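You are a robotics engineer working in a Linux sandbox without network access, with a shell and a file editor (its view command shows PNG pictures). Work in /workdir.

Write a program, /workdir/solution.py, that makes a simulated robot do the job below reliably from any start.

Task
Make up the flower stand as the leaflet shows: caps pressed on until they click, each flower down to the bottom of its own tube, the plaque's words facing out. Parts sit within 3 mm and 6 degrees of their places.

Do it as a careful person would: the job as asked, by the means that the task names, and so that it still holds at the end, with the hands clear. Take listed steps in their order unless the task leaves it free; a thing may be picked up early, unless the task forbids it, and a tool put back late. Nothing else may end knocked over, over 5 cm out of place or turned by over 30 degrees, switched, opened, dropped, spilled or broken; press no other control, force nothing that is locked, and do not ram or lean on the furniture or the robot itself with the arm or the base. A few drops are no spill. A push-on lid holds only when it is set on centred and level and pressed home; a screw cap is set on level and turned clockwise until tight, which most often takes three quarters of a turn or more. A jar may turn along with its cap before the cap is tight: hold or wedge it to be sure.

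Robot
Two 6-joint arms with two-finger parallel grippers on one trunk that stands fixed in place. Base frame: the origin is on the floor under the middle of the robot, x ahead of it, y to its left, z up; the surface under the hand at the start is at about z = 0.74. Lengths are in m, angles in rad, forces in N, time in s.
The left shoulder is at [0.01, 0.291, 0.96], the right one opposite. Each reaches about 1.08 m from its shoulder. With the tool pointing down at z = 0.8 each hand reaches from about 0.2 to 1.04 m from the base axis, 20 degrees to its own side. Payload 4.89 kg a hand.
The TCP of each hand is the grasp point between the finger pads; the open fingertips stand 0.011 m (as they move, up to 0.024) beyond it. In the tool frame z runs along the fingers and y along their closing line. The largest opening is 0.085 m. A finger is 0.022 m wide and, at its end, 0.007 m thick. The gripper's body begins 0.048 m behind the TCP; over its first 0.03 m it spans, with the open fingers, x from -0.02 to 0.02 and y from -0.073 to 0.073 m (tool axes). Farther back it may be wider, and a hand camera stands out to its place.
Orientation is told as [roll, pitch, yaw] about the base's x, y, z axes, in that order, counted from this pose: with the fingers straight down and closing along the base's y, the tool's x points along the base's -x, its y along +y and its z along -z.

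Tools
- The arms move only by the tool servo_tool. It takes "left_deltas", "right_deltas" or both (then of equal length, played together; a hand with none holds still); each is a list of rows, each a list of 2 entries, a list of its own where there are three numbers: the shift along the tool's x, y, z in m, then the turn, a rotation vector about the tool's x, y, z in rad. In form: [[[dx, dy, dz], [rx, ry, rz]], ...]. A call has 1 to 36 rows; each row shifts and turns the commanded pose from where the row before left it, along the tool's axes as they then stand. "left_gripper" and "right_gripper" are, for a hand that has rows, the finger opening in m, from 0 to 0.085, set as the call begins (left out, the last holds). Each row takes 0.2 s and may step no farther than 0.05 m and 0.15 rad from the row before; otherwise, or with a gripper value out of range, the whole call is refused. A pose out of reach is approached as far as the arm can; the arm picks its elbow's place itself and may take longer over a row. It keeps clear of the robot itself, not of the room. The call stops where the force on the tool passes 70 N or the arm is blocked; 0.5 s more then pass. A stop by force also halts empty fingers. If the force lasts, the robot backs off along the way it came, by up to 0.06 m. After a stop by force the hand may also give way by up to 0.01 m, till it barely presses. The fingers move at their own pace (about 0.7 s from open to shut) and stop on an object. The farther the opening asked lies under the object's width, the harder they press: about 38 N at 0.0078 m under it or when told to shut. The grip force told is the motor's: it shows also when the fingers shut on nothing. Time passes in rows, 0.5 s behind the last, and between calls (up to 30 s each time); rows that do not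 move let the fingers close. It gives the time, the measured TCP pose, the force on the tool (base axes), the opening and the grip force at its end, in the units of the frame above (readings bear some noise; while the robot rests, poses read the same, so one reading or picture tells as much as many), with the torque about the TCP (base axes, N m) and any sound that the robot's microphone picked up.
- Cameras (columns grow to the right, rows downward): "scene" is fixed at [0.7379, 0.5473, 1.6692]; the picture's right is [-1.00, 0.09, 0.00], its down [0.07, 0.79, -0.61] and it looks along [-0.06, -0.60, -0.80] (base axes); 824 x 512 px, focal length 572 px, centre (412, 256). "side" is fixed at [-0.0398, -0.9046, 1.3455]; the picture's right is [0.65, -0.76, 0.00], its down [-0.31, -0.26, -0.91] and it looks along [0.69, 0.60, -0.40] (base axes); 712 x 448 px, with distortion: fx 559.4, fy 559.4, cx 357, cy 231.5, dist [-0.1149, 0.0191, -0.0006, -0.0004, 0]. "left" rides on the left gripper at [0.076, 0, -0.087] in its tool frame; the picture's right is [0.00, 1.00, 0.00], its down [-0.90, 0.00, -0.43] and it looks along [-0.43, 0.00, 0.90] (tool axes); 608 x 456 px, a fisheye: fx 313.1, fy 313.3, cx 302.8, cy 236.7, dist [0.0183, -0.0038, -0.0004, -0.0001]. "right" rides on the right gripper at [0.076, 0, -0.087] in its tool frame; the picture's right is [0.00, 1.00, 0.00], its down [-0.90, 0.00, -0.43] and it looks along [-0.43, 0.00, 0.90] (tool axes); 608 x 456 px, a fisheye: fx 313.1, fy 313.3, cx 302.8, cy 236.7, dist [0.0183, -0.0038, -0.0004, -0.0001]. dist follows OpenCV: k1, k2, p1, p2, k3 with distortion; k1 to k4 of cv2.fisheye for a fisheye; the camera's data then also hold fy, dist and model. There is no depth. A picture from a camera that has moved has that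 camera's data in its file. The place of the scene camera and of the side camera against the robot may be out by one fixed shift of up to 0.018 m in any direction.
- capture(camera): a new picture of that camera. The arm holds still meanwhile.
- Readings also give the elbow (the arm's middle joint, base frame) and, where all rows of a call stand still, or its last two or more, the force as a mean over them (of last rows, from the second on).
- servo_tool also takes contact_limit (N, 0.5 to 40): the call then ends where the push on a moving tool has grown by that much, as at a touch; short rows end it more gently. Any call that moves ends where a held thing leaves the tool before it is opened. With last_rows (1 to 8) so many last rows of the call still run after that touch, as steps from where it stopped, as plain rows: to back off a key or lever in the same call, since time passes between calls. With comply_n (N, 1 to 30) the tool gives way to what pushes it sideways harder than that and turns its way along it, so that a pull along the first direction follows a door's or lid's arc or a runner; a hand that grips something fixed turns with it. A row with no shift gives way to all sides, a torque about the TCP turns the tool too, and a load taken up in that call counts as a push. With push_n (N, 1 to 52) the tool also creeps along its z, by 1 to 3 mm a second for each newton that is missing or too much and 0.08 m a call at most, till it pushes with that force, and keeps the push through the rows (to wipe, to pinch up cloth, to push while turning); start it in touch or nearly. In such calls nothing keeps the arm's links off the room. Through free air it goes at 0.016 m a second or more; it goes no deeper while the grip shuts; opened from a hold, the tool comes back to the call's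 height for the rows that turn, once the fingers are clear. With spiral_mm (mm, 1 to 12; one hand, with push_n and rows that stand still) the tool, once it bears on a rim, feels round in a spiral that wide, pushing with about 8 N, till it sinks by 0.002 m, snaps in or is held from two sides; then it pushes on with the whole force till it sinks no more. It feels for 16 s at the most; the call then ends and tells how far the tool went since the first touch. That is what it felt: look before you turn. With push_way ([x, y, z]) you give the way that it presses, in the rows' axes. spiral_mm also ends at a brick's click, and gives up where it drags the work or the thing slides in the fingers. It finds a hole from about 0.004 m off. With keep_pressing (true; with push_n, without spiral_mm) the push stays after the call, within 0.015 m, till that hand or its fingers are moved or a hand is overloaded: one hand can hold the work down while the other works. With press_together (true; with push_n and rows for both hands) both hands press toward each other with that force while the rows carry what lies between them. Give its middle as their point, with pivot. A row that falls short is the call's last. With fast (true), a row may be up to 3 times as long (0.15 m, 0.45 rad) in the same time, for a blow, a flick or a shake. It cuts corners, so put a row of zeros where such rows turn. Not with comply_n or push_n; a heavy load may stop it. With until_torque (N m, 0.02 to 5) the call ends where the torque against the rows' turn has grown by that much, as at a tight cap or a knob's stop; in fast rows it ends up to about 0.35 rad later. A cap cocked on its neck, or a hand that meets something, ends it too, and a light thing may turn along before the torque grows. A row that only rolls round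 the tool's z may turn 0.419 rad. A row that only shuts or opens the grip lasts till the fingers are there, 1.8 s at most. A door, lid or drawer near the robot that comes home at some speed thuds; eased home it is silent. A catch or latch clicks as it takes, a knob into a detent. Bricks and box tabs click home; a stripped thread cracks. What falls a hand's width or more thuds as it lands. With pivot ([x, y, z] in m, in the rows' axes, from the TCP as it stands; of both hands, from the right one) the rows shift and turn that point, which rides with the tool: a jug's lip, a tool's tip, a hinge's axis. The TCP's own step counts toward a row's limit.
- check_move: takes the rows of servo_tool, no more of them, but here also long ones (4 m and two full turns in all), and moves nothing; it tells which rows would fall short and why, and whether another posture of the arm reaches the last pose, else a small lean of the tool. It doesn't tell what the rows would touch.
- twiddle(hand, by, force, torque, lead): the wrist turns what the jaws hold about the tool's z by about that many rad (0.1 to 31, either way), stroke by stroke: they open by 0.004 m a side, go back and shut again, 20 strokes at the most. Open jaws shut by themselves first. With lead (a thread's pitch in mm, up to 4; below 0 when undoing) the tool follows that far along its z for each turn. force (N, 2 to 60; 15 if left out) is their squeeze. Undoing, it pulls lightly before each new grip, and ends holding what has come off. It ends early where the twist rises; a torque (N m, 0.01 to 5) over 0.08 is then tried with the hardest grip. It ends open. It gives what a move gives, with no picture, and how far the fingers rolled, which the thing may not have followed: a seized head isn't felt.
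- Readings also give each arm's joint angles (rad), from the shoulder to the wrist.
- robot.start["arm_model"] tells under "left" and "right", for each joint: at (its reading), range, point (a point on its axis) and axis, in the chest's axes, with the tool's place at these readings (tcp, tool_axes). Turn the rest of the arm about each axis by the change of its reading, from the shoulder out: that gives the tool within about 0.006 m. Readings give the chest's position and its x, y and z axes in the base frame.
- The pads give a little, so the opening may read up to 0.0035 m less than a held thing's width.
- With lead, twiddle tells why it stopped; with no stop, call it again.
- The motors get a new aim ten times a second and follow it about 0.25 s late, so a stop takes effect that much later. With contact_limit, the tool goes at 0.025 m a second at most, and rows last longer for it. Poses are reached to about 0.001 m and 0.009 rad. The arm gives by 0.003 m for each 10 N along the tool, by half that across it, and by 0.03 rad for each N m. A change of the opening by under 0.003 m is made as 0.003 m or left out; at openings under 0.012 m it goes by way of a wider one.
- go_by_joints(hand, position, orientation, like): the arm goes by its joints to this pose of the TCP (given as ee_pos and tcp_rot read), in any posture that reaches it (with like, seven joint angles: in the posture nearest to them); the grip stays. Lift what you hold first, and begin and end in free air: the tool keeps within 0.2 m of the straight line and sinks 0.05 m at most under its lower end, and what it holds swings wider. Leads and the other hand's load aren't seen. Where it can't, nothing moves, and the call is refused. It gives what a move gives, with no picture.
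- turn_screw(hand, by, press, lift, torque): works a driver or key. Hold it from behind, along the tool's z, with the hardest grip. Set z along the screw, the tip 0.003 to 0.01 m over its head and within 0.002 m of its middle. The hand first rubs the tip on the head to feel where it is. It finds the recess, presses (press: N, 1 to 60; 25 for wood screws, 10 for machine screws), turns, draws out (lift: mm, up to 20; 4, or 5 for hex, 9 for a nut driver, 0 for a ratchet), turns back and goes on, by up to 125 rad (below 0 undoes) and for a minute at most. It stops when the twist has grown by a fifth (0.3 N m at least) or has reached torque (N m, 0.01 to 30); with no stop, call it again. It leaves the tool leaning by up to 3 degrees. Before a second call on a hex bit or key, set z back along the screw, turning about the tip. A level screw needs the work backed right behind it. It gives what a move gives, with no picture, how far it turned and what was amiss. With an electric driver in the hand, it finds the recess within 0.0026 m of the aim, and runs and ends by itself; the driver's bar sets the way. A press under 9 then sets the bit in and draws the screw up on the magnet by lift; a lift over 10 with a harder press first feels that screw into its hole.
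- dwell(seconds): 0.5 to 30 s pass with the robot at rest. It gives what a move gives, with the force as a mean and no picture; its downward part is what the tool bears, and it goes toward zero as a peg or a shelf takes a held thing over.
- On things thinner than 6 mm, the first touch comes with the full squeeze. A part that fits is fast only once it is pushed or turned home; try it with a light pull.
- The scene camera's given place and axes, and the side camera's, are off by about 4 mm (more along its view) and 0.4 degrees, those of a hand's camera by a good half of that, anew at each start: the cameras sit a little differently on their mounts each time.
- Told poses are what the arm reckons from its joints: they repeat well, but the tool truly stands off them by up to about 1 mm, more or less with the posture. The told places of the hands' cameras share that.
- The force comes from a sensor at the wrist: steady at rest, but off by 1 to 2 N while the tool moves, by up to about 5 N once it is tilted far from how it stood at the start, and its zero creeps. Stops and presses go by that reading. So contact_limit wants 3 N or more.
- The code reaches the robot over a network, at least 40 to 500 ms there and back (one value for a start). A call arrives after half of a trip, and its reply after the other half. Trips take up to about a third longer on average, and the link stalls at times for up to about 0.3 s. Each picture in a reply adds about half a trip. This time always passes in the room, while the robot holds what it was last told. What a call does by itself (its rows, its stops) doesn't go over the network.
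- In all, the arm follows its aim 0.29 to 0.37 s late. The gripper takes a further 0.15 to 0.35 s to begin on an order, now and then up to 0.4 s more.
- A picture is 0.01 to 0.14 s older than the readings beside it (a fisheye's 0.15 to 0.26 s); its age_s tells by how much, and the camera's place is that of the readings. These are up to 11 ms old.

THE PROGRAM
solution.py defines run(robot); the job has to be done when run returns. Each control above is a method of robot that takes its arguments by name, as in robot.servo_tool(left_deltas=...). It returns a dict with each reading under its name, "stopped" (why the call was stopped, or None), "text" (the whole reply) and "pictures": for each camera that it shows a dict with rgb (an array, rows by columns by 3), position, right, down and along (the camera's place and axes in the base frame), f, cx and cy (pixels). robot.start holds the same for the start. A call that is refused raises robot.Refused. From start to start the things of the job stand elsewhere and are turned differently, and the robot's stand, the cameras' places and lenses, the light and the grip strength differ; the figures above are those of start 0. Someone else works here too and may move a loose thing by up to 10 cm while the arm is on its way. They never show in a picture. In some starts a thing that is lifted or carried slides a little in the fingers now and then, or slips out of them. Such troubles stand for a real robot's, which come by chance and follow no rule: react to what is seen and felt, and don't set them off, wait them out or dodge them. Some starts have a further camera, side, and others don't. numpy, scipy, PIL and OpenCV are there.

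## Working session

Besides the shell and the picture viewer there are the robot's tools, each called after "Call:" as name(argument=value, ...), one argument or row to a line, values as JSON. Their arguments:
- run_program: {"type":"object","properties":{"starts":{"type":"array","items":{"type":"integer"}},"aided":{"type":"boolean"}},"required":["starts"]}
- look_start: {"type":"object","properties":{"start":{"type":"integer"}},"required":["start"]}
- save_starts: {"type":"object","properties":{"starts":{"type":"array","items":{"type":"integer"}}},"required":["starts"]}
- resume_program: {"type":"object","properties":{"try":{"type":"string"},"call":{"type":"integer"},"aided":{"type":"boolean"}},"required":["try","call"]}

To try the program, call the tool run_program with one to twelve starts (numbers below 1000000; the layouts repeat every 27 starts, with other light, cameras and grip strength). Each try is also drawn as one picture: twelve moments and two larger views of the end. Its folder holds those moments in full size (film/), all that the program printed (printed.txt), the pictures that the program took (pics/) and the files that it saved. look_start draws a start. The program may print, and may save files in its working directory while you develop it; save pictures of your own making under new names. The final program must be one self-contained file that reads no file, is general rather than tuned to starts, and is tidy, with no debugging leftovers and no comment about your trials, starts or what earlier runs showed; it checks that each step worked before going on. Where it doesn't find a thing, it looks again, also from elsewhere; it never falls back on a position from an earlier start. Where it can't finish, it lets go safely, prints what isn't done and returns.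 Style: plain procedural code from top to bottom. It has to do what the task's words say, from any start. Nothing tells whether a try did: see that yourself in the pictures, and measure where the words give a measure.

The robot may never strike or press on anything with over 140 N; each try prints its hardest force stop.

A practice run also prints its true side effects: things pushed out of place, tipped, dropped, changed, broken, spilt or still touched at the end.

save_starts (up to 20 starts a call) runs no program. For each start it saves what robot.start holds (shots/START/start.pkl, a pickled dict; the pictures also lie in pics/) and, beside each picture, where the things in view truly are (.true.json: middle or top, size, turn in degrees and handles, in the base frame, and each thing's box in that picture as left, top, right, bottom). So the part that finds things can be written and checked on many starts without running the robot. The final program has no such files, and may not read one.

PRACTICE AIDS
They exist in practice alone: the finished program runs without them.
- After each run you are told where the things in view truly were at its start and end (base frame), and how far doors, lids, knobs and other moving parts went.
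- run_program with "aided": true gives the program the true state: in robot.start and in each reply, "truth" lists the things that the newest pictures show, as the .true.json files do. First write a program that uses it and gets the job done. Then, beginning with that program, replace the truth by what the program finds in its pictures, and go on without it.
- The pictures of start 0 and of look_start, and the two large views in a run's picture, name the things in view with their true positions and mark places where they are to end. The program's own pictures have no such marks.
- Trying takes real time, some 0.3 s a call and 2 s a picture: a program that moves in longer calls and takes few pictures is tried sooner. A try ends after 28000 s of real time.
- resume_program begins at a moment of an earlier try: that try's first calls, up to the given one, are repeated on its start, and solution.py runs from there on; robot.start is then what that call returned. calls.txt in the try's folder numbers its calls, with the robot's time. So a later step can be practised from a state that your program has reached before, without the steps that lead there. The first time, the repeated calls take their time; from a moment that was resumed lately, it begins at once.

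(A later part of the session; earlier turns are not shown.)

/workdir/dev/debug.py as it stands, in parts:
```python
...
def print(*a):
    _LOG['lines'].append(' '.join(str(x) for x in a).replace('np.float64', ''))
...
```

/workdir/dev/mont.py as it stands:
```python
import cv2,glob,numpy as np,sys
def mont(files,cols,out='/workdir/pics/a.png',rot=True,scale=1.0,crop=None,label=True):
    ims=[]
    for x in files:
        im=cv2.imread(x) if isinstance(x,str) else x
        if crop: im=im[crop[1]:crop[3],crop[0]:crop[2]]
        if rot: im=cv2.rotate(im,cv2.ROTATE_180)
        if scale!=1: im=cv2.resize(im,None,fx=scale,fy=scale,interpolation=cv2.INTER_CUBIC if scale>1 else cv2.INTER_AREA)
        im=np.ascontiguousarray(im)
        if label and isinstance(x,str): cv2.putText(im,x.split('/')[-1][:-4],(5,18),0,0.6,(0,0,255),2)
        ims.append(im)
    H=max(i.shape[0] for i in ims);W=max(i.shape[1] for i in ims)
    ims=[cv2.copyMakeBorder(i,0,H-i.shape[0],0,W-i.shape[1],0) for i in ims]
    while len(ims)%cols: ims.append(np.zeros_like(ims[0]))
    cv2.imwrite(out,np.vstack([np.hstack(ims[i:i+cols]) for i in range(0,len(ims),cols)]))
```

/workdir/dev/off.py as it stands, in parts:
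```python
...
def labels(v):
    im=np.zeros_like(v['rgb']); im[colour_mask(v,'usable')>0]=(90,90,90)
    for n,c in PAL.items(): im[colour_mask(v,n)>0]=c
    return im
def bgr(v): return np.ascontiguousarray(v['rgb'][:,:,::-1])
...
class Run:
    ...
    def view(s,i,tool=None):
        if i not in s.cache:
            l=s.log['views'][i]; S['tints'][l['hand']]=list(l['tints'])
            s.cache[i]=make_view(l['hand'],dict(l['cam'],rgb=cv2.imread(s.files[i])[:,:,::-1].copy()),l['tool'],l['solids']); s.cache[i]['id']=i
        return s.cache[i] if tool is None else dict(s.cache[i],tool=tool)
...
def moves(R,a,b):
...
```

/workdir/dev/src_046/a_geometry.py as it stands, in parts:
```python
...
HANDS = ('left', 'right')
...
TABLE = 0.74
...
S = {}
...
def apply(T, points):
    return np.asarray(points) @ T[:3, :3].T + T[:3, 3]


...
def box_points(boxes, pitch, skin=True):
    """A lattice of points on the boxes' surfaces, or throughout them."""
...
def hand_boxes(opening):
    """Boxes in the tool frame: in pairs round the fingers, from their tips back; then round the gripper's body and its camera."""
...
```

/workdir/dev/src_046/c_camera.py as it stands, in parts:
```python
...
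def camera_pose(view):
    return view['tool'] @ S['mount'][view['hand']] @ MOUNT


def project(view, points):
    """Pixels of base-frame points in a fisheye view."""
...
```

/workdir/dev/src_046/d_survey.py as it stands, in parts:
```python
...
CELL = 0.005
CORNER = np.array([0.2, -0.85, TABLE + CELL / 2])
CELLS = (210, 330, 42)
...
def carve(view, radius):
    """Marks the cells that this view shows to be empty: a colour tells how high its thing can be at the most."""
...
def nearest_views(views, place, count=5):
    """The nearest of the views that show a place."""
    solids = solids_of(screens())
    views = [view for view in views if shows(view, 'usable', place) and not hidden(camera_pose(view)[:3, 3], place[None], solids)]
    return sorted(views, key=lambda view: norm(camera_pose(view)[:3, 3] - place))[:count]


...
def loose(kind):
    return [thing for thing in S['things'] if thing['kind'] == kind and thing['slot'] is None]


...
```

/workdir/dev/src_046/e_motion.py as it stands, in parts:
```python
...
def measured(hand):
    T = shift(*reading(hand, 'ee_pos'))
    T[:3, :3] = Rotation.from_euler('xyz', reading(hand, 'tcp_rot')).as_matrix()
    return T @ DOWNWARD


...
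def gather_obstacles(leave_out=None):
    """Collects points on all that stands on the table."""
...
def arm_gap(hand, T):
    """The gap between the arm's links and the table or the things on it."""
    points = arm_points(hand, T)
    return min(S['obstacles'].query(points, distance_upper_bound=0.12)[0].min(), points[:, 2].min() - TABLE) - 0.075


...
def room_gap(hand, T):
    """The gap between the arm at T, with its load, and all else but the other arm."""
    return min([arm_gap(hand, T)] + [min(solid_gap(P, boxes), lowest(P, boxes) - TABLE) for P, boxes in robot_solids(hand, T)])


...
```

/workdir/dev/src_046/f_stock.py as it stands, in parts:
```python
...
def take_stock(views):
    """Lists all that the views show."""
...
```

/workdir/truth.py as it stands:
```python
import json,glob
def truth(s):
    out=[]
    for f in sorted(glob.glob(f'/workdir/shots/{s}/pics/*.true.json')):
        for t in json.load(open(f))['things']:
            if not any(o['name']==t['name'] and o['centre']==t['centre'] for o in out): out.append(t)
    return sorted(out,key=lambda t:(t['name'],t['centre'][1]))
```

Call:
run_program(
  starts=[14,41,68,95,11,38],
)

```text
start 14: the program ran to its end; ended at 746 s after 333 calls; force stops 0; side effects: none; picture: runs/047_start14/film.png
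truly, at the start (base frame, m): slate stand base middle [0.7, -0.098, 0.752], turned -93.0 degrees; stand post middle [0.857, 0.392, 0.78], turned -86.0 degrees; stand post middle [0.829, -0.067, 0.78], turned -151.0 degrees; top rail middle [0.576, -0.012, 0.746], turned -92.0 degrees; water tube middle [0.827, 0.324, 0.805], turned -84.0 degrees; short rose middle [0.72, -0.453, 0.752], turned 36.0 degrees; water tube middle [0.832, 0.264, 0.805], turned -84.0 degrees; short daisy middle [0.688, -0.631, 0.754], turned 61.0 degrees; water tube middle [0.838, 0.204, 0.805], turned -84.0 degrees; short gerbera middle [0.574, -0.432, 0.755], turned -62.0 degrees; water tube middle [0.844, 0.145, 0.805], turned -84.0 degrees; short carnation middle [1.08, -0.227, 0.834], turned -53.0 degrees; gift plaque middle [0.564, -0.248, 0.772], turned -95.0 degrees; tube cap middle [0.916, 0.244, 0.747], turned -16.0 degrees; tube cap middle [0.62, 0.233, 0.747], turned 36.0 degrees; tube cap middle [0.466, 0.166, 0.747], turned -71.0 degrees
truly, at the end (base frame, m): slate stand base middle [0.7, -0.098, 0.752], turned -93.0 degrees; stand post middle [0.857, 0.392, 0.78], turned -86.0 degrees; stand post middle [0.829, -0.067, 0.78], turned -151.0 degrees; top rail middle [0.576, -0.012, 0.746], turned -92.0 degrees; water tube middle [0.827, 0.324, 0.805], turned -84.0 degrees; short rose middle [0.72, -0.453, 0.752], turned 36.0 degrees; water tube middle [0.832, 0.264, 0.805], turned -84.0 degrees; short daisy middle [0.688, -0.631, 0.754], turned 61.0 degrees; water tube middle [0.838, 0.204, 0.805], turned -84.0 degrees; short gerbera middle [0.574, -0.432, 0.755], turned -62.0 degrees; water tube middle [0.844, 0.145, 0.805], turned -84.0 degrees; short carnation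 middle [0.39, 0.011, 0.756], turned 100.0 degrees; gift plaque middle [0.564, -0.248, 0.772], turned -95.0 degrees; tube cap middle [0.916, 0.244, 0.747], turned -16.0 degrees; tube cap middle [0.62, 0.233, 0.747], turned 36.0 degrees; tube cap middle [0.466, 0.166, 0.747], turned -71.0 degrees
tip [ 1.146 -0.215  0.919] head [ 1.025 -0.239  0.761] None
head 0.1 [ 73. 63. 123.] [0.1] head 0.2 [ 72. 61. 122.] [0.] in False [-0.4 -0.3 0.4] [0.0, -2.6, 1.1] set on [ 1.0242 -0.2371 0.802 ] [-0.1, -1.9, 1.9] raked [-28.6 -89.2 0.7] [0.8, -2.1, 0.6]
tip [ 1.068 -0.436  0.843] head [ 1.003 -0.265  0.761] 0.8
TROUBLE stopped in row 5 (right hand): the held thing left the tool
tip [ 1.105 -0.422  0.849] head [ 1.005 -0.273  0.76 ] 0.88
laid down
placed 0 cpu 141 MB 423 |

start 41: the program ran to its end; ended at 510 s after 227 calls; force stops 0; side effects: none; picture: runs/047_start41/film.png
truly, at the start (base frame, m): slate stand base middle [0.7, -0.097, 0.752], turned -93.0 degrees; stand post middle [0.857, 0.392, 0.78], turned -86.0 degrees; stand post middle [0.829, -0.067, 0.78], turned -151.0 degrees; top rail middle [0.576, -0.012, 0.746], turned -92.0 degrees; water tube middle [0.826, 0.324, 0.805], turned -84.0 degrees; short rose middle [0.72, -0.453, 0.752], turned 36.0 degrees; water tube middle [0.832, 0.264, 0.805], turned -84.0 degrees; short daisy middle [0.688, -0.63, 0.754], turned 61.0 degrees; water tube middle [0.838, 0.205, 0.805], turned -84.0 degrees; short gerbera middle [0.574, -0.432, 0.755], turned -62.0 degrees; water tube middle [0.844, 0.145, 0.805], turned -84.0 degrees; short carnation middle [1.081, -0.227, 0.834], turned -53.0 degrees; gift plaque middle [0.564, -0.247, 0.772], turned -95.0 degrees; tube cap middle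 [0.916, 0.244, 0.747], turned -16.0 degrees; tube cap middle [0.62, 0.234, 0.747], turned 36.0 degrees; tube cap middle [0.466, 0.166, 0.747], turned -71.0 degrees
truly, at the end (base frame, m): slate stand base middle [0.7, -0.097, 0.752], turned -93.0 degrees; stand post middle [0.857, 0.392, 0.78], turned -86.0 degrees; stand post middle [0.829, -0.067, 0.78], turned -151.0 degrees; top rail middle [0.576, -0.012, 0.746], turned -92.0 degrees; water tube middle [0.826, 0.324, 0.805], turned -84.0 degrees; short rose middle [0.72, -0.453, 0.752], turned 36.0 degrees; water tube middle [0.832, 0.264, 0.805], turned -84.0 degrees; short daisy middle [0.688, -0.63, 0.754], turned 61.0 degrees; water tube middle [0.838, 0.205, 0.805], turned -84.0 degrees; short gerbera middle [0.574, -0.432, 0.755], turned -62.0 degrees; water tube middle [0.844, 0.145, 0.805], turned -84.0 degrees; short carnation middle [0.378, 0.004, 0.755], turned 142.0 degrees; gift plaque middle [0.564, -0.247, 0.772], turned -95.0 degrees; tube cap middle [0.916, 0.244, 0.747], turned -16.0 degrees; tube cap middle [0.62, 0.234, 0.747], turned 36.0 degrees; tube cap middle [0.466, 0.166, 0.747], turned -71.0 degrees
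tip [ 1.147 -0.215  0.917] head [ 1.026 -0.24   0.76 ] None
head -0.9 [ 70. 61. 118.] [-0.4] head 0.0 [ 72. 60. 121.] [-0.1] in False [ 1.2 -0.5 -0.7] [2.1, -0.2, 2.6] set on [ 1.0268 -0.2374 0.8 ] [1.5, 0.0, 3.8] raked [-29.7 -89.8 0.5] [1.5, 0.1, 2.7]
tip [ 1.065 -0.437  0.844] head [ 1.005 -0.265  0.76 ] 0.8
laid down
placed 0 cpu 107 MB 420 |

start 68: the program ran to its end; ended at 506 s after 227 calls; force stops 0; side effects: beige bench foam13 was pushed out of place; picture: runs/047_start68/film.png
truly, at the start (base frame, m): slate stand base middle [0.7, -0.097, 0.752], turned -93.0 degrees; stand post middle [0.857, 0.392, 0.78], turned -86.0 degrees; stand post middle [0.829, -0.067, 0.78], turned -151.0 degrees; top rail middle [0.576, -0.012, 0.746], turned -92.0 degrees; water tube middle [0.826, 0.324, 0.805], turned -84.0 degrees; short rose middle [0.72, -0.453, 0.752], turned 36.0 degrees; water tube middle [0.832, 0.264, 0.805], turned -84.0 degrees; short daisy middle [0.688, -0.63, 0.754], turned 61.0 degrees; water tube middle [0.838, 0.205, 0.805], turned -84.0 degrees; short gerbera middle [0.574, -0.432, 0.755], turned -62.0 degrees; water tube middle [0.844, 0.145, 0.805], turned -84.0 degrees; short carnation middle [1.081, -0.227, 0.834], turned -53.0 degrees; gift plaque middle [0.564, -0.247, 0.772], turned -95.0 degrees; tube cap middle [0.916, 0.244, 0.747], turned -16.0 degrees; tube cap middle [0.62, 0.234, 0.747], turned 36.0 degrees; tube cap middle [0.466, 0.166, 0.747], turned -71.0 degrees
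truly, at the end (base frame, m): slate stand base middle [0.7, -0.097, 0.752], turned -93.0 degrees; stand post middle [0.857, 0.392, 0.78], turned -86.0 degrees; stand post middle [0.829, -0.067, 0.78], turned -151.0 degrees; top rail middle [0.576, -0.012, 0.746], turned -92.0 degrees; water tube middle [0.826, 0.324, 0.805], turned -84.0 degrees; short rose middle [0.72, -0.453, 0.752], turned 36.0 degrees; water tube middle [0.832, 0.264, 0.805], turned -84.0 degrees; short daisy middle [0.688, -0.63, 0.754], turned 61.0 degrees; water tube middle [0.838, 0.205, 0.805], turned -84.0 degrees; short gerbera middle [0.574, -0.432, 0.755], turned -62.0 degrees; water tube middle [0.844, 0.145, 0.805], turned -84.0 degrees; short carnation middle [0.372, 0.026, 0.755], turned -19.0 degrees; gift plaque middle [0.564, -0.247, 0.772], turned -95.0 degrees; tube cap middle [0.916, 0.244, 0.747], turned -16.0 degrees; tube cap middle [0.62, 0.234, 0.747], turned 36.0 degrees; tube cap middle [0.466, 0.166, 0.747], turned -71.0 degrees
tip [ 1.147 -0.213  0.918] head [ 1.026 -0.238  0.761] None
head 3.4 [ 74. 64. -66.] [4.1] head 3.2 [ 73. 62. -56.] [3.8] in True [-3.5 -9.8 5. ] [1.4, 1.5, 2.3] set on [ 1.0196 -0.2443 0.8057] [1.3, 0.9, 3.3] raked [-24.9 -81.5 0.2] [1.2, 0.7, 2.7]
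tip [ 1.148 -0.351  0.886] head [ 1.031 -0.247  0.762] 1.8
laid down
placed 0 cpu 107 MB 418 |

start 95: the program ran to its end; ended at 381 s after 168 calls; force stops 0; side effects: none; picture: runs/047_start95/film.png
truly, at the start (base frame, m): slate stand base middle [0.7, -0.098, 0.752], turned -93.0 degrees; stand post middle [0.857, 0.392, 0.78], turned -86.0 degrees; stand post middle [0.829, -0.067, 0.78], turned -151.0 degrees; top rail middle [0.576, -0.012, 0.746], turned -92.0 degrees; water tube middle [0.827, 0.324, 0.805], turned -84.0 degrees; short rose middle [0.72, -0.453, 0.752], turned 36.0 degrees; water tube middle [0.832, 0.264, 0.805], turned -84.0 degrees; short daisy middle [0.688, -0.631, 0.754], turned 61.0 degrees; water tube middle [0.838, 0.204, 0.805], turned -84.0 degrees; short gerbera middle [0.574, -0.432, 0.755], turned -62.0 degrees; water tube middle [0.844, 0.145, 0.805], turned -84.0 degrees; short carnation middle [1.08, -0.227, 0.834], turned -53.0 degrees; gift plaque middle [0.564, -0.248, 0.772], turned -95.0 degrees; tube cap middle [0.916, 0.244, 0.747], turned -16.0 degrees; tube cap middle [0.62, 0.233, 0.747], turned 36.0 degrees; tube cap middle [0.466, 0.166, 0.747], turned -71.0 degrees
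truly, at the end (base frame, m): slate stand base middle [0.7, -0.098, 0.752], turned -93.0 degrees; stand post middle [0.857, 0.392, 0.78], turned -86.0 degrees; stand post middle [0.829, -0.067, 0.78], turned -151.0 degrees; top rail middle [0.576, -0.012, 0.746], turned -92.0 degrees; water tube middle [0.827, 0.324, 0.805], turned -84.0 degrees; short rose middle [0.72, -0.453, 0.752], turned 36.0 degrees; water tube middle [0.832, 0.264, 0.805], turned -84.0 degrees; short daisy middle [0.688, -0.631, 0.754], turned 61.0 degrees; water tube middle [0.838, 0.204, 0.805], turned -84.0 degrees; short gerbera middle [0.574, -0.432, 0.755], turned -62.0 degrees; water tube middle [0.844, 0.145, 0.805], turned -84.0 degrees; short carnation middle [0.387, 0.015, 0.755], turned 92.0 degrees; gift plaque middle [0.564, -0.248, 0.772], turned -95.0 degrees; tube cap middle [0.916, 0.244, 0.747], turned -16.0 degrees; tube cap middle [0.62, 0.233, 0.747], turned 36.0 degrees; tube cap middle [0.466, 0.166, 0.747], turned -71.0 degrees
tip [ 1.148 -0.212  0.916] head [ 1.026 -0.238  0.76 ] None
head 2.5 [ 73. 63. -59.] [2.8] head 3.0 [ 74. 63. -55.] [3.7] in False [ 0.5 -1.6 -0.7] [-0.9, 0.8, 2.3] set on [ 1.0231 -0.2352 0.799 ] [-0.3, 1.1, 0.5] raked [-23.4 -87.9 0.8] [-0.3, 1.2, -0.3]
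tip [ 1.005 -0.47   0.794] head [ 1.    -0.272  0.768] 0.61
laid down
placed 0 cpu 91 MB 428 |

start 11: the program ran to its end; ended at 1223 s after 511 calls; force stops 0; side effects: none; picture: runs/047_start11/film.png
truly, at the start (base frame, m): slate stand base middle [0.743, 0.016, 0.752], turned -91.0 degrees; stand post middle [0.472, 0.104, 0.78], turned -51.0 degrees; stand post middle [0.869, 0.001, 0.78], turned 17.0 degrees; top rail middle [0.628, 0.017, 0.746], turned -90.0 degrees; water tube middle [0.909, 0.414, 0.805], turned -90.0 degrees; short rose middle [1.025, -0.363, 0.752], turned -146.0 degrees; water tube middle [0.909, 0.354, 0.805], turned -90.0 degrees; short daisy middle [0.946, -0.317, 0.836], turned -69.0 degrees; water tube middle [0.908, 0.294, 0.805], turned -90.0 degrees; short gerbera middle [0.73, -0.4, 0.755], turned -70.0 degrees; water tube middle [0.908, 0.234, 0.805], turned -90.0 degrees; short carnation middle [1.106, -0.082, 0.755], turned 139.0 degrees; gift plaque middle [0.764, -0.216, 0.772], turned -94.0 degrees; tube cap middle [0.69, 0.41, 0.747], turned -23.0 degrees; tube cap middle [0.733, 0.465, 0.747], turned 88.0 degrees; tube cap middle [0.746, 0.545, 0.747], turned -35.0 degrees
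truly, at the end (base frame, m): slate stand base middle [0.743, 0.016, 0.752], turned -91.0 degrees; stand post middle [0.472, 0.104, 0.78], turned -51.0 degrees; stand post middle [0.869, 0.001, 0.78], turned 17.0 degrees; top rail middle [0.628, 0.017, 0.746], turned -90.0 degrees; water tube middle [0.909, 0.414, 0.805], turned -90.0 degrees; short rose middle [1.025, -0.363, 0.752], turned -146.0 degrees; water tube middle [0.909, 0.354, 0.805], turned -90.0 degrees; short daisy middle [0.946, -0.316, 0.836], turned -69.0 degrees; water tube middle [0.908, 0.294, 0.805], turned -90.0 degrees; short gerbera middle [0.73, -0.4, 0.755], turned -70.0 degrees; water tube middle [0.908, 0.234, 0.805], turned -90.0 degrees; short carnation middle [0.44, -0.088, 0.755], turned 138.0 degrees; gift plaque middle [0.764, -0.216, 0.772], turned -94.0 degrees; tube cap middle [0.69, 0.41, 0.747], turned -23.0 degrees; tube cap middle [0.733, 0.465, 0.747], turned 88.0 degrees; tube cap middle [0.746, 0.545, 0.747], turned -35.0 degrees
tip [ 1.189 -0.013  0.742] head [ 1.034 -0.138  0.765] None
head 4.1 [ 30. 50. 103.] [-0.] head 4.0 [ 22. 47. 118.] [-0.] in True [-6.6 -3.5 6.9] [-2.1, 0.7, -0.3] set on [ 1.0393 -0.1356 0.8086] [-1.7, -0.2, -0.4] raked [-61. -23.8 1. ] [-1.8, 0.2, -0.4]
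tip [ 1.195 -0.008  0.742] head [ 1.04  -0.132  0.764] None
TROUBLE the carnation is not where it was seen
tip [ 1.191 -0.012  0.743] head [ 1.036 -0.136  0.764] None
head 4.0 [ 30. 50. 115.] [-0.] head 4.0 [36. 50. 99.] [-0.] in False [ 0.2 -0.1 1.4] [-2.5, 0.1, 0.3] set on [ 1.0451 -0.1288 0.8054] [-3.5, 0.6, 0.8] raked [-47.6 -35.4 1.4] [-2.1, 0.4, -0.1]
tip [ 1.198 -0.124  0.859] head [ 1.029 -0.158  0.758] None
head 4.0 [ 47. 37. -68.] [4.9] head 4.3 [ 45. 36. -66.] [5.2] in False [1. 1. 0.7] [-2.0, -0.1, 0.6] set on [ 1.0414 -0.1397 0.7884] [-1.7, 0.3, 1.0] raked [-9. -9.3 0.1] [-1.9, 0.8, 0.3]
tip [ 1.161 -0.111  0.882] head [ 1.017 -0.17   0.756] 1.84
laid down
placed 0 cpu 213 MB 417 |

start 38: the program ran to its end; ended at 1343 s after 606 calls; force stops 0; side effects: none; picture: runs/047_start38/film.png
truly, at the start (base frame, m): slate stand base middle [0.743, 0.016, 0.752], turned -91.0 degrees; stand post middle [0.472, 0.104, 0.78], turned -51.0 degrees; stand post middle [0.869, 0.001, 0.78], turned 17.0 degrees; top rail middle [0.628, 0.017, 0.746], turned -90.0 degrees; water tube middle [0.909, 0.414, 0.805], turned -90.0 degrees; short rose middle [1.025, -0.363, 0.752], turned -146.0 degrees; water tube middle [0.909, 0.354, 0.805], turned -90.0 degrees; short daisy middle [0.946, -0.317, 0.836], turned -69.0 degrees; water tube middle [0.908, 0.294, 0.805], turned -90.0 degrees; short gerbera middle [0.73, -0.4, 0.755], turned -70.0 degrees; water tube middle [0.908, 0.234, 0.805], turned -90.0 degrees; short carnation middle [1.106, -0.082, 0.755], turned 139.0 degrees; gift plaque middle [0.764, -0.216, 0.772], turned -94.0 degrees; tube cap middle [0.69, 0.41, 0.747], turned -23.0 degrees; tube cap middle [0.733, 0.465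, 0.747], turned 88.0 degrees; tube cap middle [0.746, 0.545, 0.747], turned -35.0 degrees
truly, at the end (base frame, m): slate stand base middle [0.743, 0.016, 0.752], turned -91.0 degrees; stand post middle [0.472, 0.104, 0.78], turned -51.0 degrees; stand post middle [0.869, 0.001, 0.78], turned 17.0 degrees; top rail middle [0.628, 0.017, 0.746], turned -90.0 degrees; water tube middle [0.909, 0.414, 0.805], turned -90.0 degrees; short rose middle [1.025, -0.363, 0.752], turned -146.0 degrees; water tube middle [0.909, 0.354, 0.805], turned -90.0 degrees; short daisy middle [0.946, -0.316, 0.836], turned -68.0 degrees; water tube middle [0.908, 0.294, 0.805], turned -90.0 degrees; short gerbera middle [0.73, -0.4, 0.755], turned -70.0 degrees; water tube middle [0.908, 0.234, 0.805], turned -90.0 degrees; short carnation middle [1.118, -0.134, 0.814], turned 89.0 degrees; gift plaque middle [0.764, -0.216, 0.772], turned -94.0 degrees; tube cap middle [0.69, 0.41, 0.747], turned -23.0 degrees; tube cap middle [0.733, 0.465, 0.747], turned 88.0 degrees; tube cap middle [0.746, 0.545, 0.747], turned -35.0 degrees
tip [ 1.188 -0.013  0.742] head [ 1.033 -0.137  0.764] None
head 4.2 [ 18. 45. -65.] [-0.] head 4.0 [ 23. 48. 114.] [0.] in True [-3.8 -2.5 4.8] [1.4, -1.3, 3.7] set on [ 1.0414 -0.1338 0.8063] [1.2, -1.4, 3.3] rake [-17. -7.2 3. ] [1.2, -1.3, 3.3] raked [-45.4 -18.9 5.6] [1.4, -1.0, 2.6]
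tip [ 1.197 -0.013  0.742] head [ 1.039 -0.134  0.765] None
head 4.1 [ 27. 49. 101.] [-0.] head 4.2 [ 25. 49. 110.] [-0.] in True [-3.5 -0.5 3.5] [0.7, -1.2, 3.8] set on [ 1.0464 -0.1294 0.806 ] [1.0, -1.4, 3.3] rake [-14.6 -7.3 1.7] [1.7, -2.1, 5.0] raked [-49.5 -23.3 1.8] [1.2, -1.5, 2.4]
tip [1.185 0.004 0.742] head [ 1.035 -0.126  0.766] None
head 4.1 [ 36. 50. 106.] [0.] head 4.0 [ 29. 49. 105.] [0.] in True [-3.1 -1.9 5.6] [1.0, -2.0, 3.0] set on [ 1.042 -0.1224 0.8087] [1.1, -1.8, 2.7] raked [-48.4 -27. 0.8] [1.0, -1.7, 2.0]
tip [1.19  0.009 0.743] head [ 1.051 -0.133  0.764] None
head 4.3 [ 33. 49. 114.] [0.] head 4.0 [ 38. 49. 104.] [-0.] in True [-3.4 -4.7 3.9] [1.7, -2.2, 2.6] set on [ 1.0568 -0.1314 0.8068] [1.4, -1.9, 2.4] raked [-60.3 -46.7 -0. ] [1.6, -1.8, 2.2]
tip [ 1.189 -0.096  0.882] head [ 1.044 -0.152  0.757] None
head 0.8 [ 42. 41. 105.] [7.3] head 3.5 [-6. 47. 69.] [-8.] in False [-0.1 -2.6 0.6] [-1.0, -2.5, 5.7] set on [ 1.0505 -0.1643 0.7992] [-0.3, -0.7, 3.9] rake [-8. -2.4 0.7] [0.1, -1.6, 4.0] raked [-54.7 4.2 1.6] [-0.1, -0.9, 1.3]
placed 0 cpu 255 MB 422 |
```

```bash
cd /workdir; grep -v "  base \[" runs/047_start68/log.txt | sed 's/  */ /g' | cut -c1-130; cat > /tmp/a.py <<'E'
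exec(open('/workdir/dev/off.py').read())
f=sorted(glob.glob('/workdir/runs/047_start68/film/*.png')); print([x.split('/')[-1] for x in f])
mont([f[i] for i in (0,7,8,9,10,11)],2,rot=False)
E
python /tmp/a.py
```

```text
0 base found 0.82
1 base found 0.97
2 missing ['carnation']
3 base found 1.0
4 missing ['carnation']
5 short 3.2 3 [0.9, -0.3, -0.2]
6 base found 1.0
7 missing []
8 head 3.4 [ 74. 64. -66.] [4.1]
9 look carnation 0.96 [1. 3.]
10 head 3.2 [ 73. 62. -56.] [3.8]
11 in True [-3.5 -9.8 5. ] [1.4, 1.5, 2.3]
12 set on [ 1.0196 -0.2443 0.8057] [1.3, 0.9, 3.3]
13 raked [-24.9 -81.5 0.2] [1.2, 0.7, 2.7]
14 base found 0.96
15 missing ['carnation']
16 base found 1.0
17 missing []
18 look carnation 0.96 [0.4 1.4]
19 plan right 1.8 [ 1.106 -0.33 0.864] 56 0.029 [0. 0. 1.]
20 there 68 0.91
21 grip 4.9 5.2
22 put down [ 0.343 -0.027 0.767] 7
['00_0s.png', '01_34s.png', '02_66s.png', '03_94s.png', '04_120s.png', '05_159s.png', '06_190s.png', '07_245s.png', '08_295s.png', '09_354s.png', '10_445s.png', '11_506s.png']
```

View /workdir/pics/a.png

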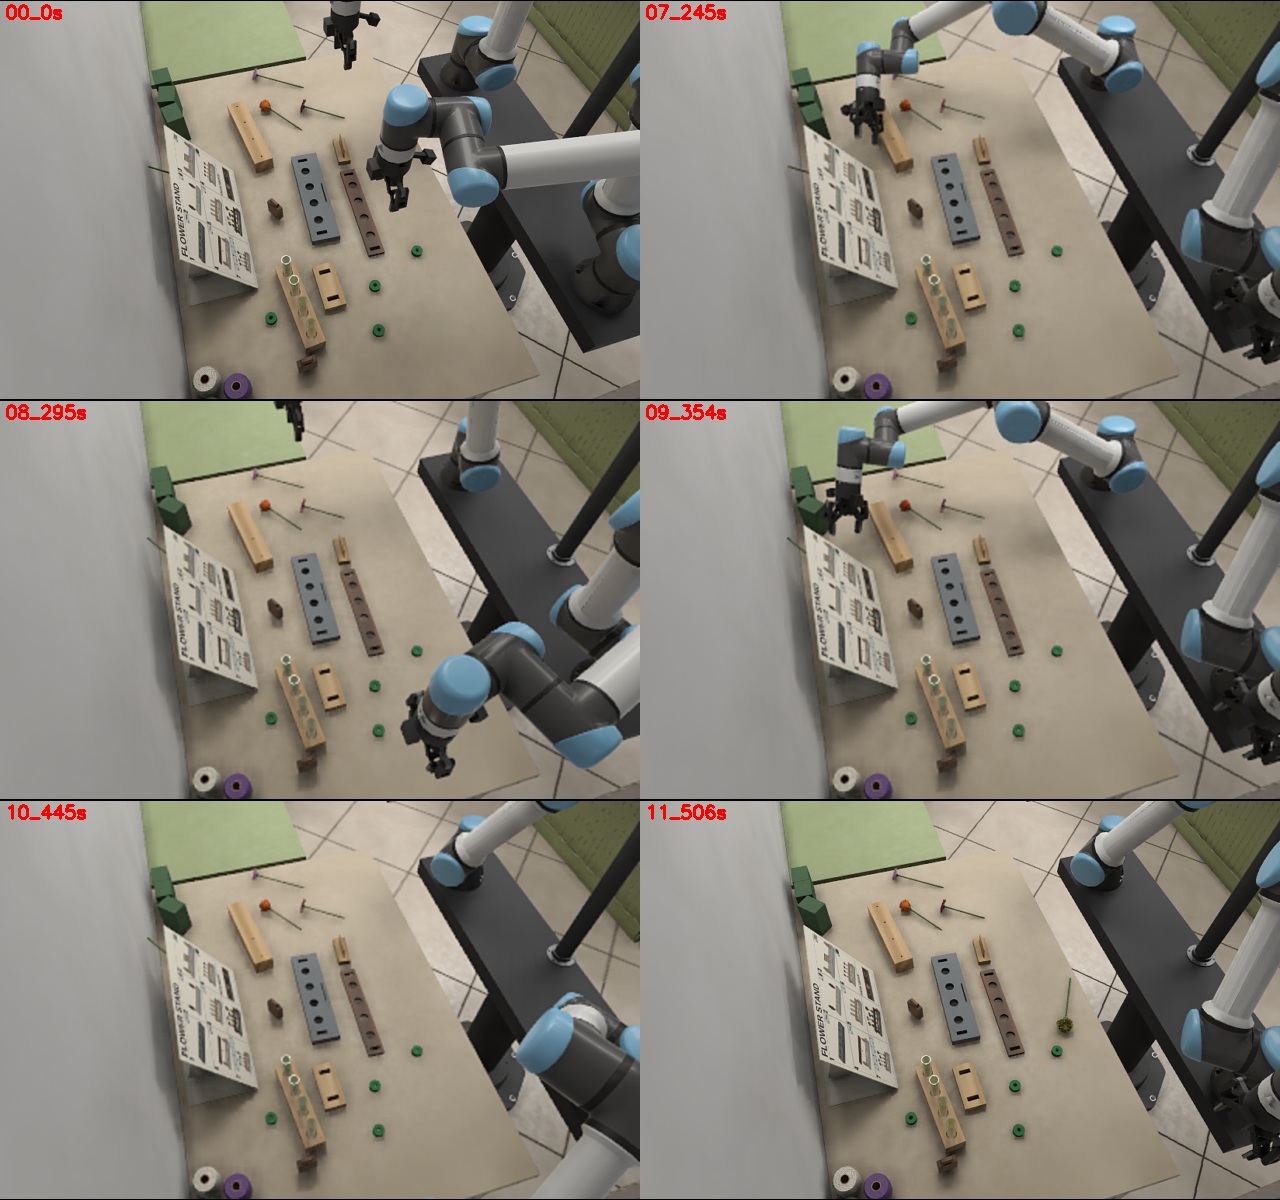

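```bash
cd /workdir && cat > /tmp/a.py <<'E'
exec(open('/workdir/dev/off.py').read())
np.set_printoptions(precision=3)
R=Run('047_start68')
moves(R,8,14)
ids=[i for i,l in enumerate(R.log['views']) if l['line']<=7]
print(len(ids))
V=[R.view(i) for i in ids]
S['things']=[]; S['tried']=[]; S['blind']=[]
take_stock(V); take_stock(V)
D=S['obstacles'].data; m=(D[:,0]>0.95)&(D[:,1]<-0.3)&(D[:,2]>0.75)
import matplotlib
E
python /tmp/a.py 2>&1 | cut -c1-170 | tail -40
```

```text
100 L9 l 19 [ 340.8  560.3 1101.6] miss [0.8 0.3 1.6] [-2. -0.  5.] F [-0.2, 0.2, -0.8] w85.0  
102 L9 r 36 [ 919.1 -305.3  863.8] miss [ 0.  -0.7 -1. ] [-6. -2.  3.] F [1.7, 0.7, 2.8] w85.0  
103 L9 r 1 [ 919.  -305.2  863.8] miss [-0.1 -0.6 -1. ] [-6. -1.  4.] F [1.9, 0.6, 2.8] w85.0  
106 L9 r 7 [1012.4 -226.3  989.4] miss [-0.6  0.6 -1. ] [-5.  1. -1.] F [1.7, 0.8, 2.3] w85.0  
109 L9 r 21 [1005.  -296.6  831.8] miss [-0.2 -0.5 -0.3] [ 2. -2. -0.] F [1.1, 0.7, 2.8] w85.0  
111 L11 r 1 [1004.8 -296.4  831.4] miss [-0.4 -0.3 -0.7] [ 2. -2. -0.] F [1.5, 0.2, 2.7] w0.0 {'right_gripper': 0.0} 
113 L11 r 4 [1008.  -285.3  828.2] miss [-0.2 -0.3 -0.9] [-0.  0.  2.] F [1.1, 0.7, 2.8] w0.0  
114 L11 r 12 [1019.8 -244.   805.9] miss [-3.5 -9.8  5. ] [-0.  0.  2.] F [1.4, 1.5, 2.3] w0.0 {'contact_limit': 5} stopped in row 12 (right hand): the force on the tool 
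115 L12 r 6 [1019.6 -244.3  805.7] miss [-0.8 -0.3 17.4] [-0.  0.  2.] F [1.3, 0.9, 3.3] w0.0 {'contact_limit': 3} stopped in row 2 (right hand): the force on the tool ch
116 L13 r 22 [ 995.5 -325.5  805.9] miss [-0.7 -0.1  0.2] [-0.  1.  1.] F [1.2, 0.7, 2.7] w0.0 {'contact_limit': 5} 
117 L14 r 13 [ 982.5 -368.4  849.9] miss [-1.1 -0.7  0.7] [-0.  0.  2.] F [1.4, 0.9, 2.2] w0.0 {'contact_limit': 8} 
119 L14 r 36 [ 338.4 -558.8 1101.8] miss [-1.6  1.2  1.8] [ 2. -0. -2.] F [0.4, -0.4, 0.0] w0.0  
120 L14 r 1 [ 338.7 -558.9 1101.6] miss [-1.3  1.1  1.6] [ 2.  2. -2.] F [0.7, 0.1, 0.1] w0.0  
121 L14 r 1 [ 338.7 -558.9 1101.6] miss [-1.3  1.1  1.6] [ 2.  2. -2.] F [0.3, -0.3, -0.1] w85.0 {'right_gripper': 0.085} 
122 L14 l 7 [ 440.4  470.1 1071.4] miss [0.4 0.1 1.4] [-4.  2. 10.] F [-0.8, 0.5, -0.4] w85.0  
122 L14 r 7 [ 439.  -469.5 1070.6] miss [-1.   0.5  0.6] [ 3.  4. -2.] F [0.8, -0.4, 0.2] w85.0  
125 L14 l 7 [ 650.5  488.5 1070.7] miss [ 0.5 -1.5  0.7] [-2. -2.  9.] F [-0.4, 0.3, -0.3] w85.0  
125 L14 r 7 [ 649.3 -490.1 1071.2] miss [-0.7 -0.1  1.2] [ 5.  2. -2.] F [0.7, -0.8, -0.8] w85.0  
128 L14 l 6 [ 840.1  478.  1070.4] miss [ 0.1 -2.   0.4] [3. 1. 7.] F [-1.0, -0.4, 0.2] w85.0  
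128 L14 r 6 [ 838.6 -479.5 1070.1] miss [-1.4  0.5  0.1] [ 2.  4. -2.] F [0.1, -0.4, -0.1] w85.0  
131 L14 l 10 [ 808.5  168.9 1070. ] miss [-1.5 -1.1  0. ] [-1. -1.  7.] F [-1.5, 0.5, 0.2] w85.0  
131 L14 r 10 [ 809.  -170.1 1070.6] miss [-1.  -0.1  0.6] [ 4.  2. -2.] F [0.0, -0.8, -0.6] w85.0  
134 L14 l 6 [ 628.5  160.1 1070.2] miss [-1.5  0.1  0.2] [0. 0. 5.] F [-0.5, -0.3, -0.5] w85.0  
134 L14 r 6 [ 629.  -159.7 1069.8] miss [-1.   0.3 -0.2] [ 0. -3.  0.] F [0.7, -0.2, -0.1] w85.0  
137 L14 l 6 [ 438.5  161.2 1070.6] miss [-1.5  1.2  0.6] [-0.  3.  5.] F [0.0, 0.4, -0.3] w85.0  
137 L14 r 6 [ 439.2 -160.6 1070.2] miss [-0.8 -0.6  0.2] [-4.  2.  0.] F [0.8, -0.6, 0.1] w85.0  
34
  base found 1.0
  missing ['carnation']
  base found 1.0
  missing []
Traceback (most recent call last):
  File "/tmp/a.py", line 11, in <module>
    import matplotlib
ModuleNotFoundError: No module named 'matplotlib'
```

```bash
cd /workdir && cat > /tmp/a.py <<'E'
exec(open('/workdir/dev/off.py').read())
np.set_printoptions(precision=3)
R=Run('047_start68')
ids=[i for i,l in enumerate(R.log['views']) if l['line']<=7]
V=[R.view(i) for i in ids]
S['things']=[]; S['tried']=[]; S['blind']=[]; S['held']=dict.fromkeys(HANDS)
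take_stock(V); take_stock(V)
th=loose('carnation')[0]
def hmap(extra=()):
    D=S['obstacles'].data; im=np.zeros((600,500,3),np.uint8)
    px=lambda p:(int((p[0]-0.8)*1200),int((-0.15-p[1])*1200))
    for p in D[np.argsort(D[:,2])]:
        c=cv2.applyColorMap(np.uint8([[np.clip((p[2]-TABLE)/0.21*255,0,255)]]),cv2.COLORMAP_JET)[0,0].tolist()
        cv2.circle(im,px(p),3,c,-1)
    for T in extra:
        for p in apply(T,box_points(hand_boxes(0.0),0.012)): cv2.circle(im,px(p),1,(255,255,255),-1)
    return im
gather_obstacles(th); a=hmap()
for i,l in enumerate(R.log['views']):
    if l['line']==9: carve(R.view(i),0.18)
gather_obstacles(th)
M={m['call']:m for m in R.log['moves']}
ims=[a]
for c in (102,106,109,113,114,116,117):
    S['reading']=M[c]['r']; T=measured('right'); print(c,'room',round(room_gap('right',T),4),'arm',round(arm_gap('right',T),4))
    if c in (114,116,117): ims.append(hmap([T]))
near=nearest_views(V,np.array([1.07,-0.46,0.78]),4)
mont([cv2.rotate(i,cv2.ROTATE_180) for i in ims]+[cv2.resize(bgr(v),(500,375)) for v in near[:2]]+[cv2.resize(labels(v),(500,375)) for v in near[:2]],4)
E
python /tmp/a.py 2>&1 | cut -c1-170 | tail
```

```text
  missing ['carnation']
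  base found 1.0
  missing []
102 room 0.0185 arm 0.0386
106 room 0.03 arm 0.145
109 room 0.0164 arm 0.0199
113 room 0.0201 arm 0.0237
114 room 0.0104 arm 0.0243
116 room 0.0031 arm 0.0185
117 room -0.0115 arm -0.0115
```

View /workdir/pics/a.png

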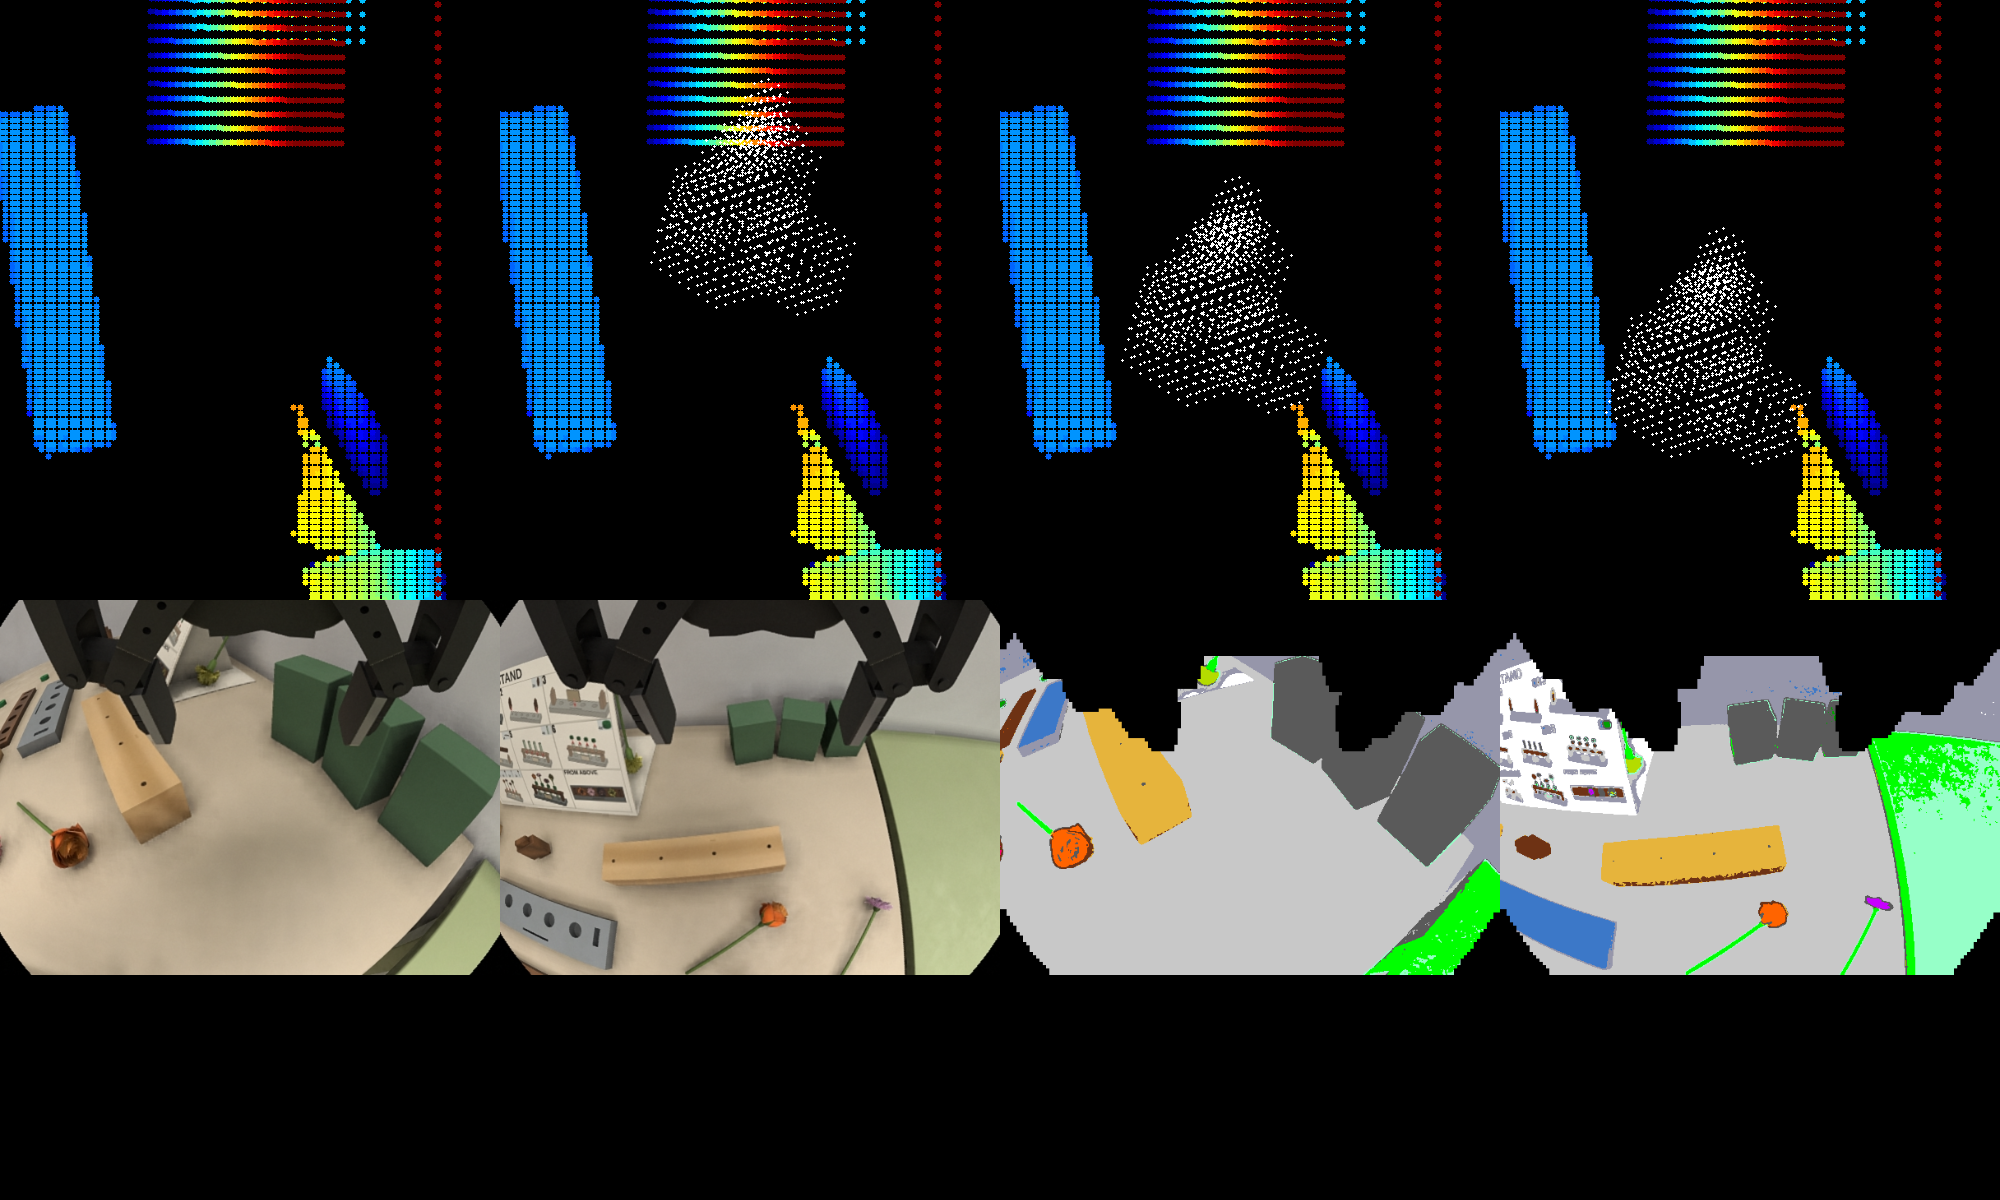

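```bash
cd /workdir && cat > /tmp/a.py <<'E'
exec(open('/workdir/dev/off.py').read())
np.set_printoptions(precision=3)
R=Run('047_start68')
ids=[i for i,l in enumerate(R.log['views']) if l['line']<=9]
V=[R.view(i) for i in ids]
pts=np.array([(1.075,-0.44,0.80),(1.08,-0.46,0.78),(1.07,-0.48,0.80),(1.09,-0.5,0.79)])
idx=np.rint((pts-CORNER)/CELL).astype(int); ims=[]
for v in V:
    S['empty']=np.zeros(CELLS,bool); carve(v,0.45 if R.log['views'][v['id']]['line']<9 else 0.18)
    e=S['empty'][tuple(idx.T)]
    if e.any():
        print(v['id'],v['hand'],camera_pose(v)[:3,3],e)
        im=bgr(v)
        for p in project(v,pts): cv2.circle(im,tuple(p.astype(int).tolist()),3,(0,0,255),-1)
        ims+=[im,labels(v)]
mont(ims[:8],4,scale=0.75)
E
python /tmp/a.py 2>&1 | cut -c1-170 | tail
```

```text
24 right [ 0.98  -0.153  0.955] [False False False  True]
25 right [ 0.98  -0.153  0.955] [False False False  True]
```

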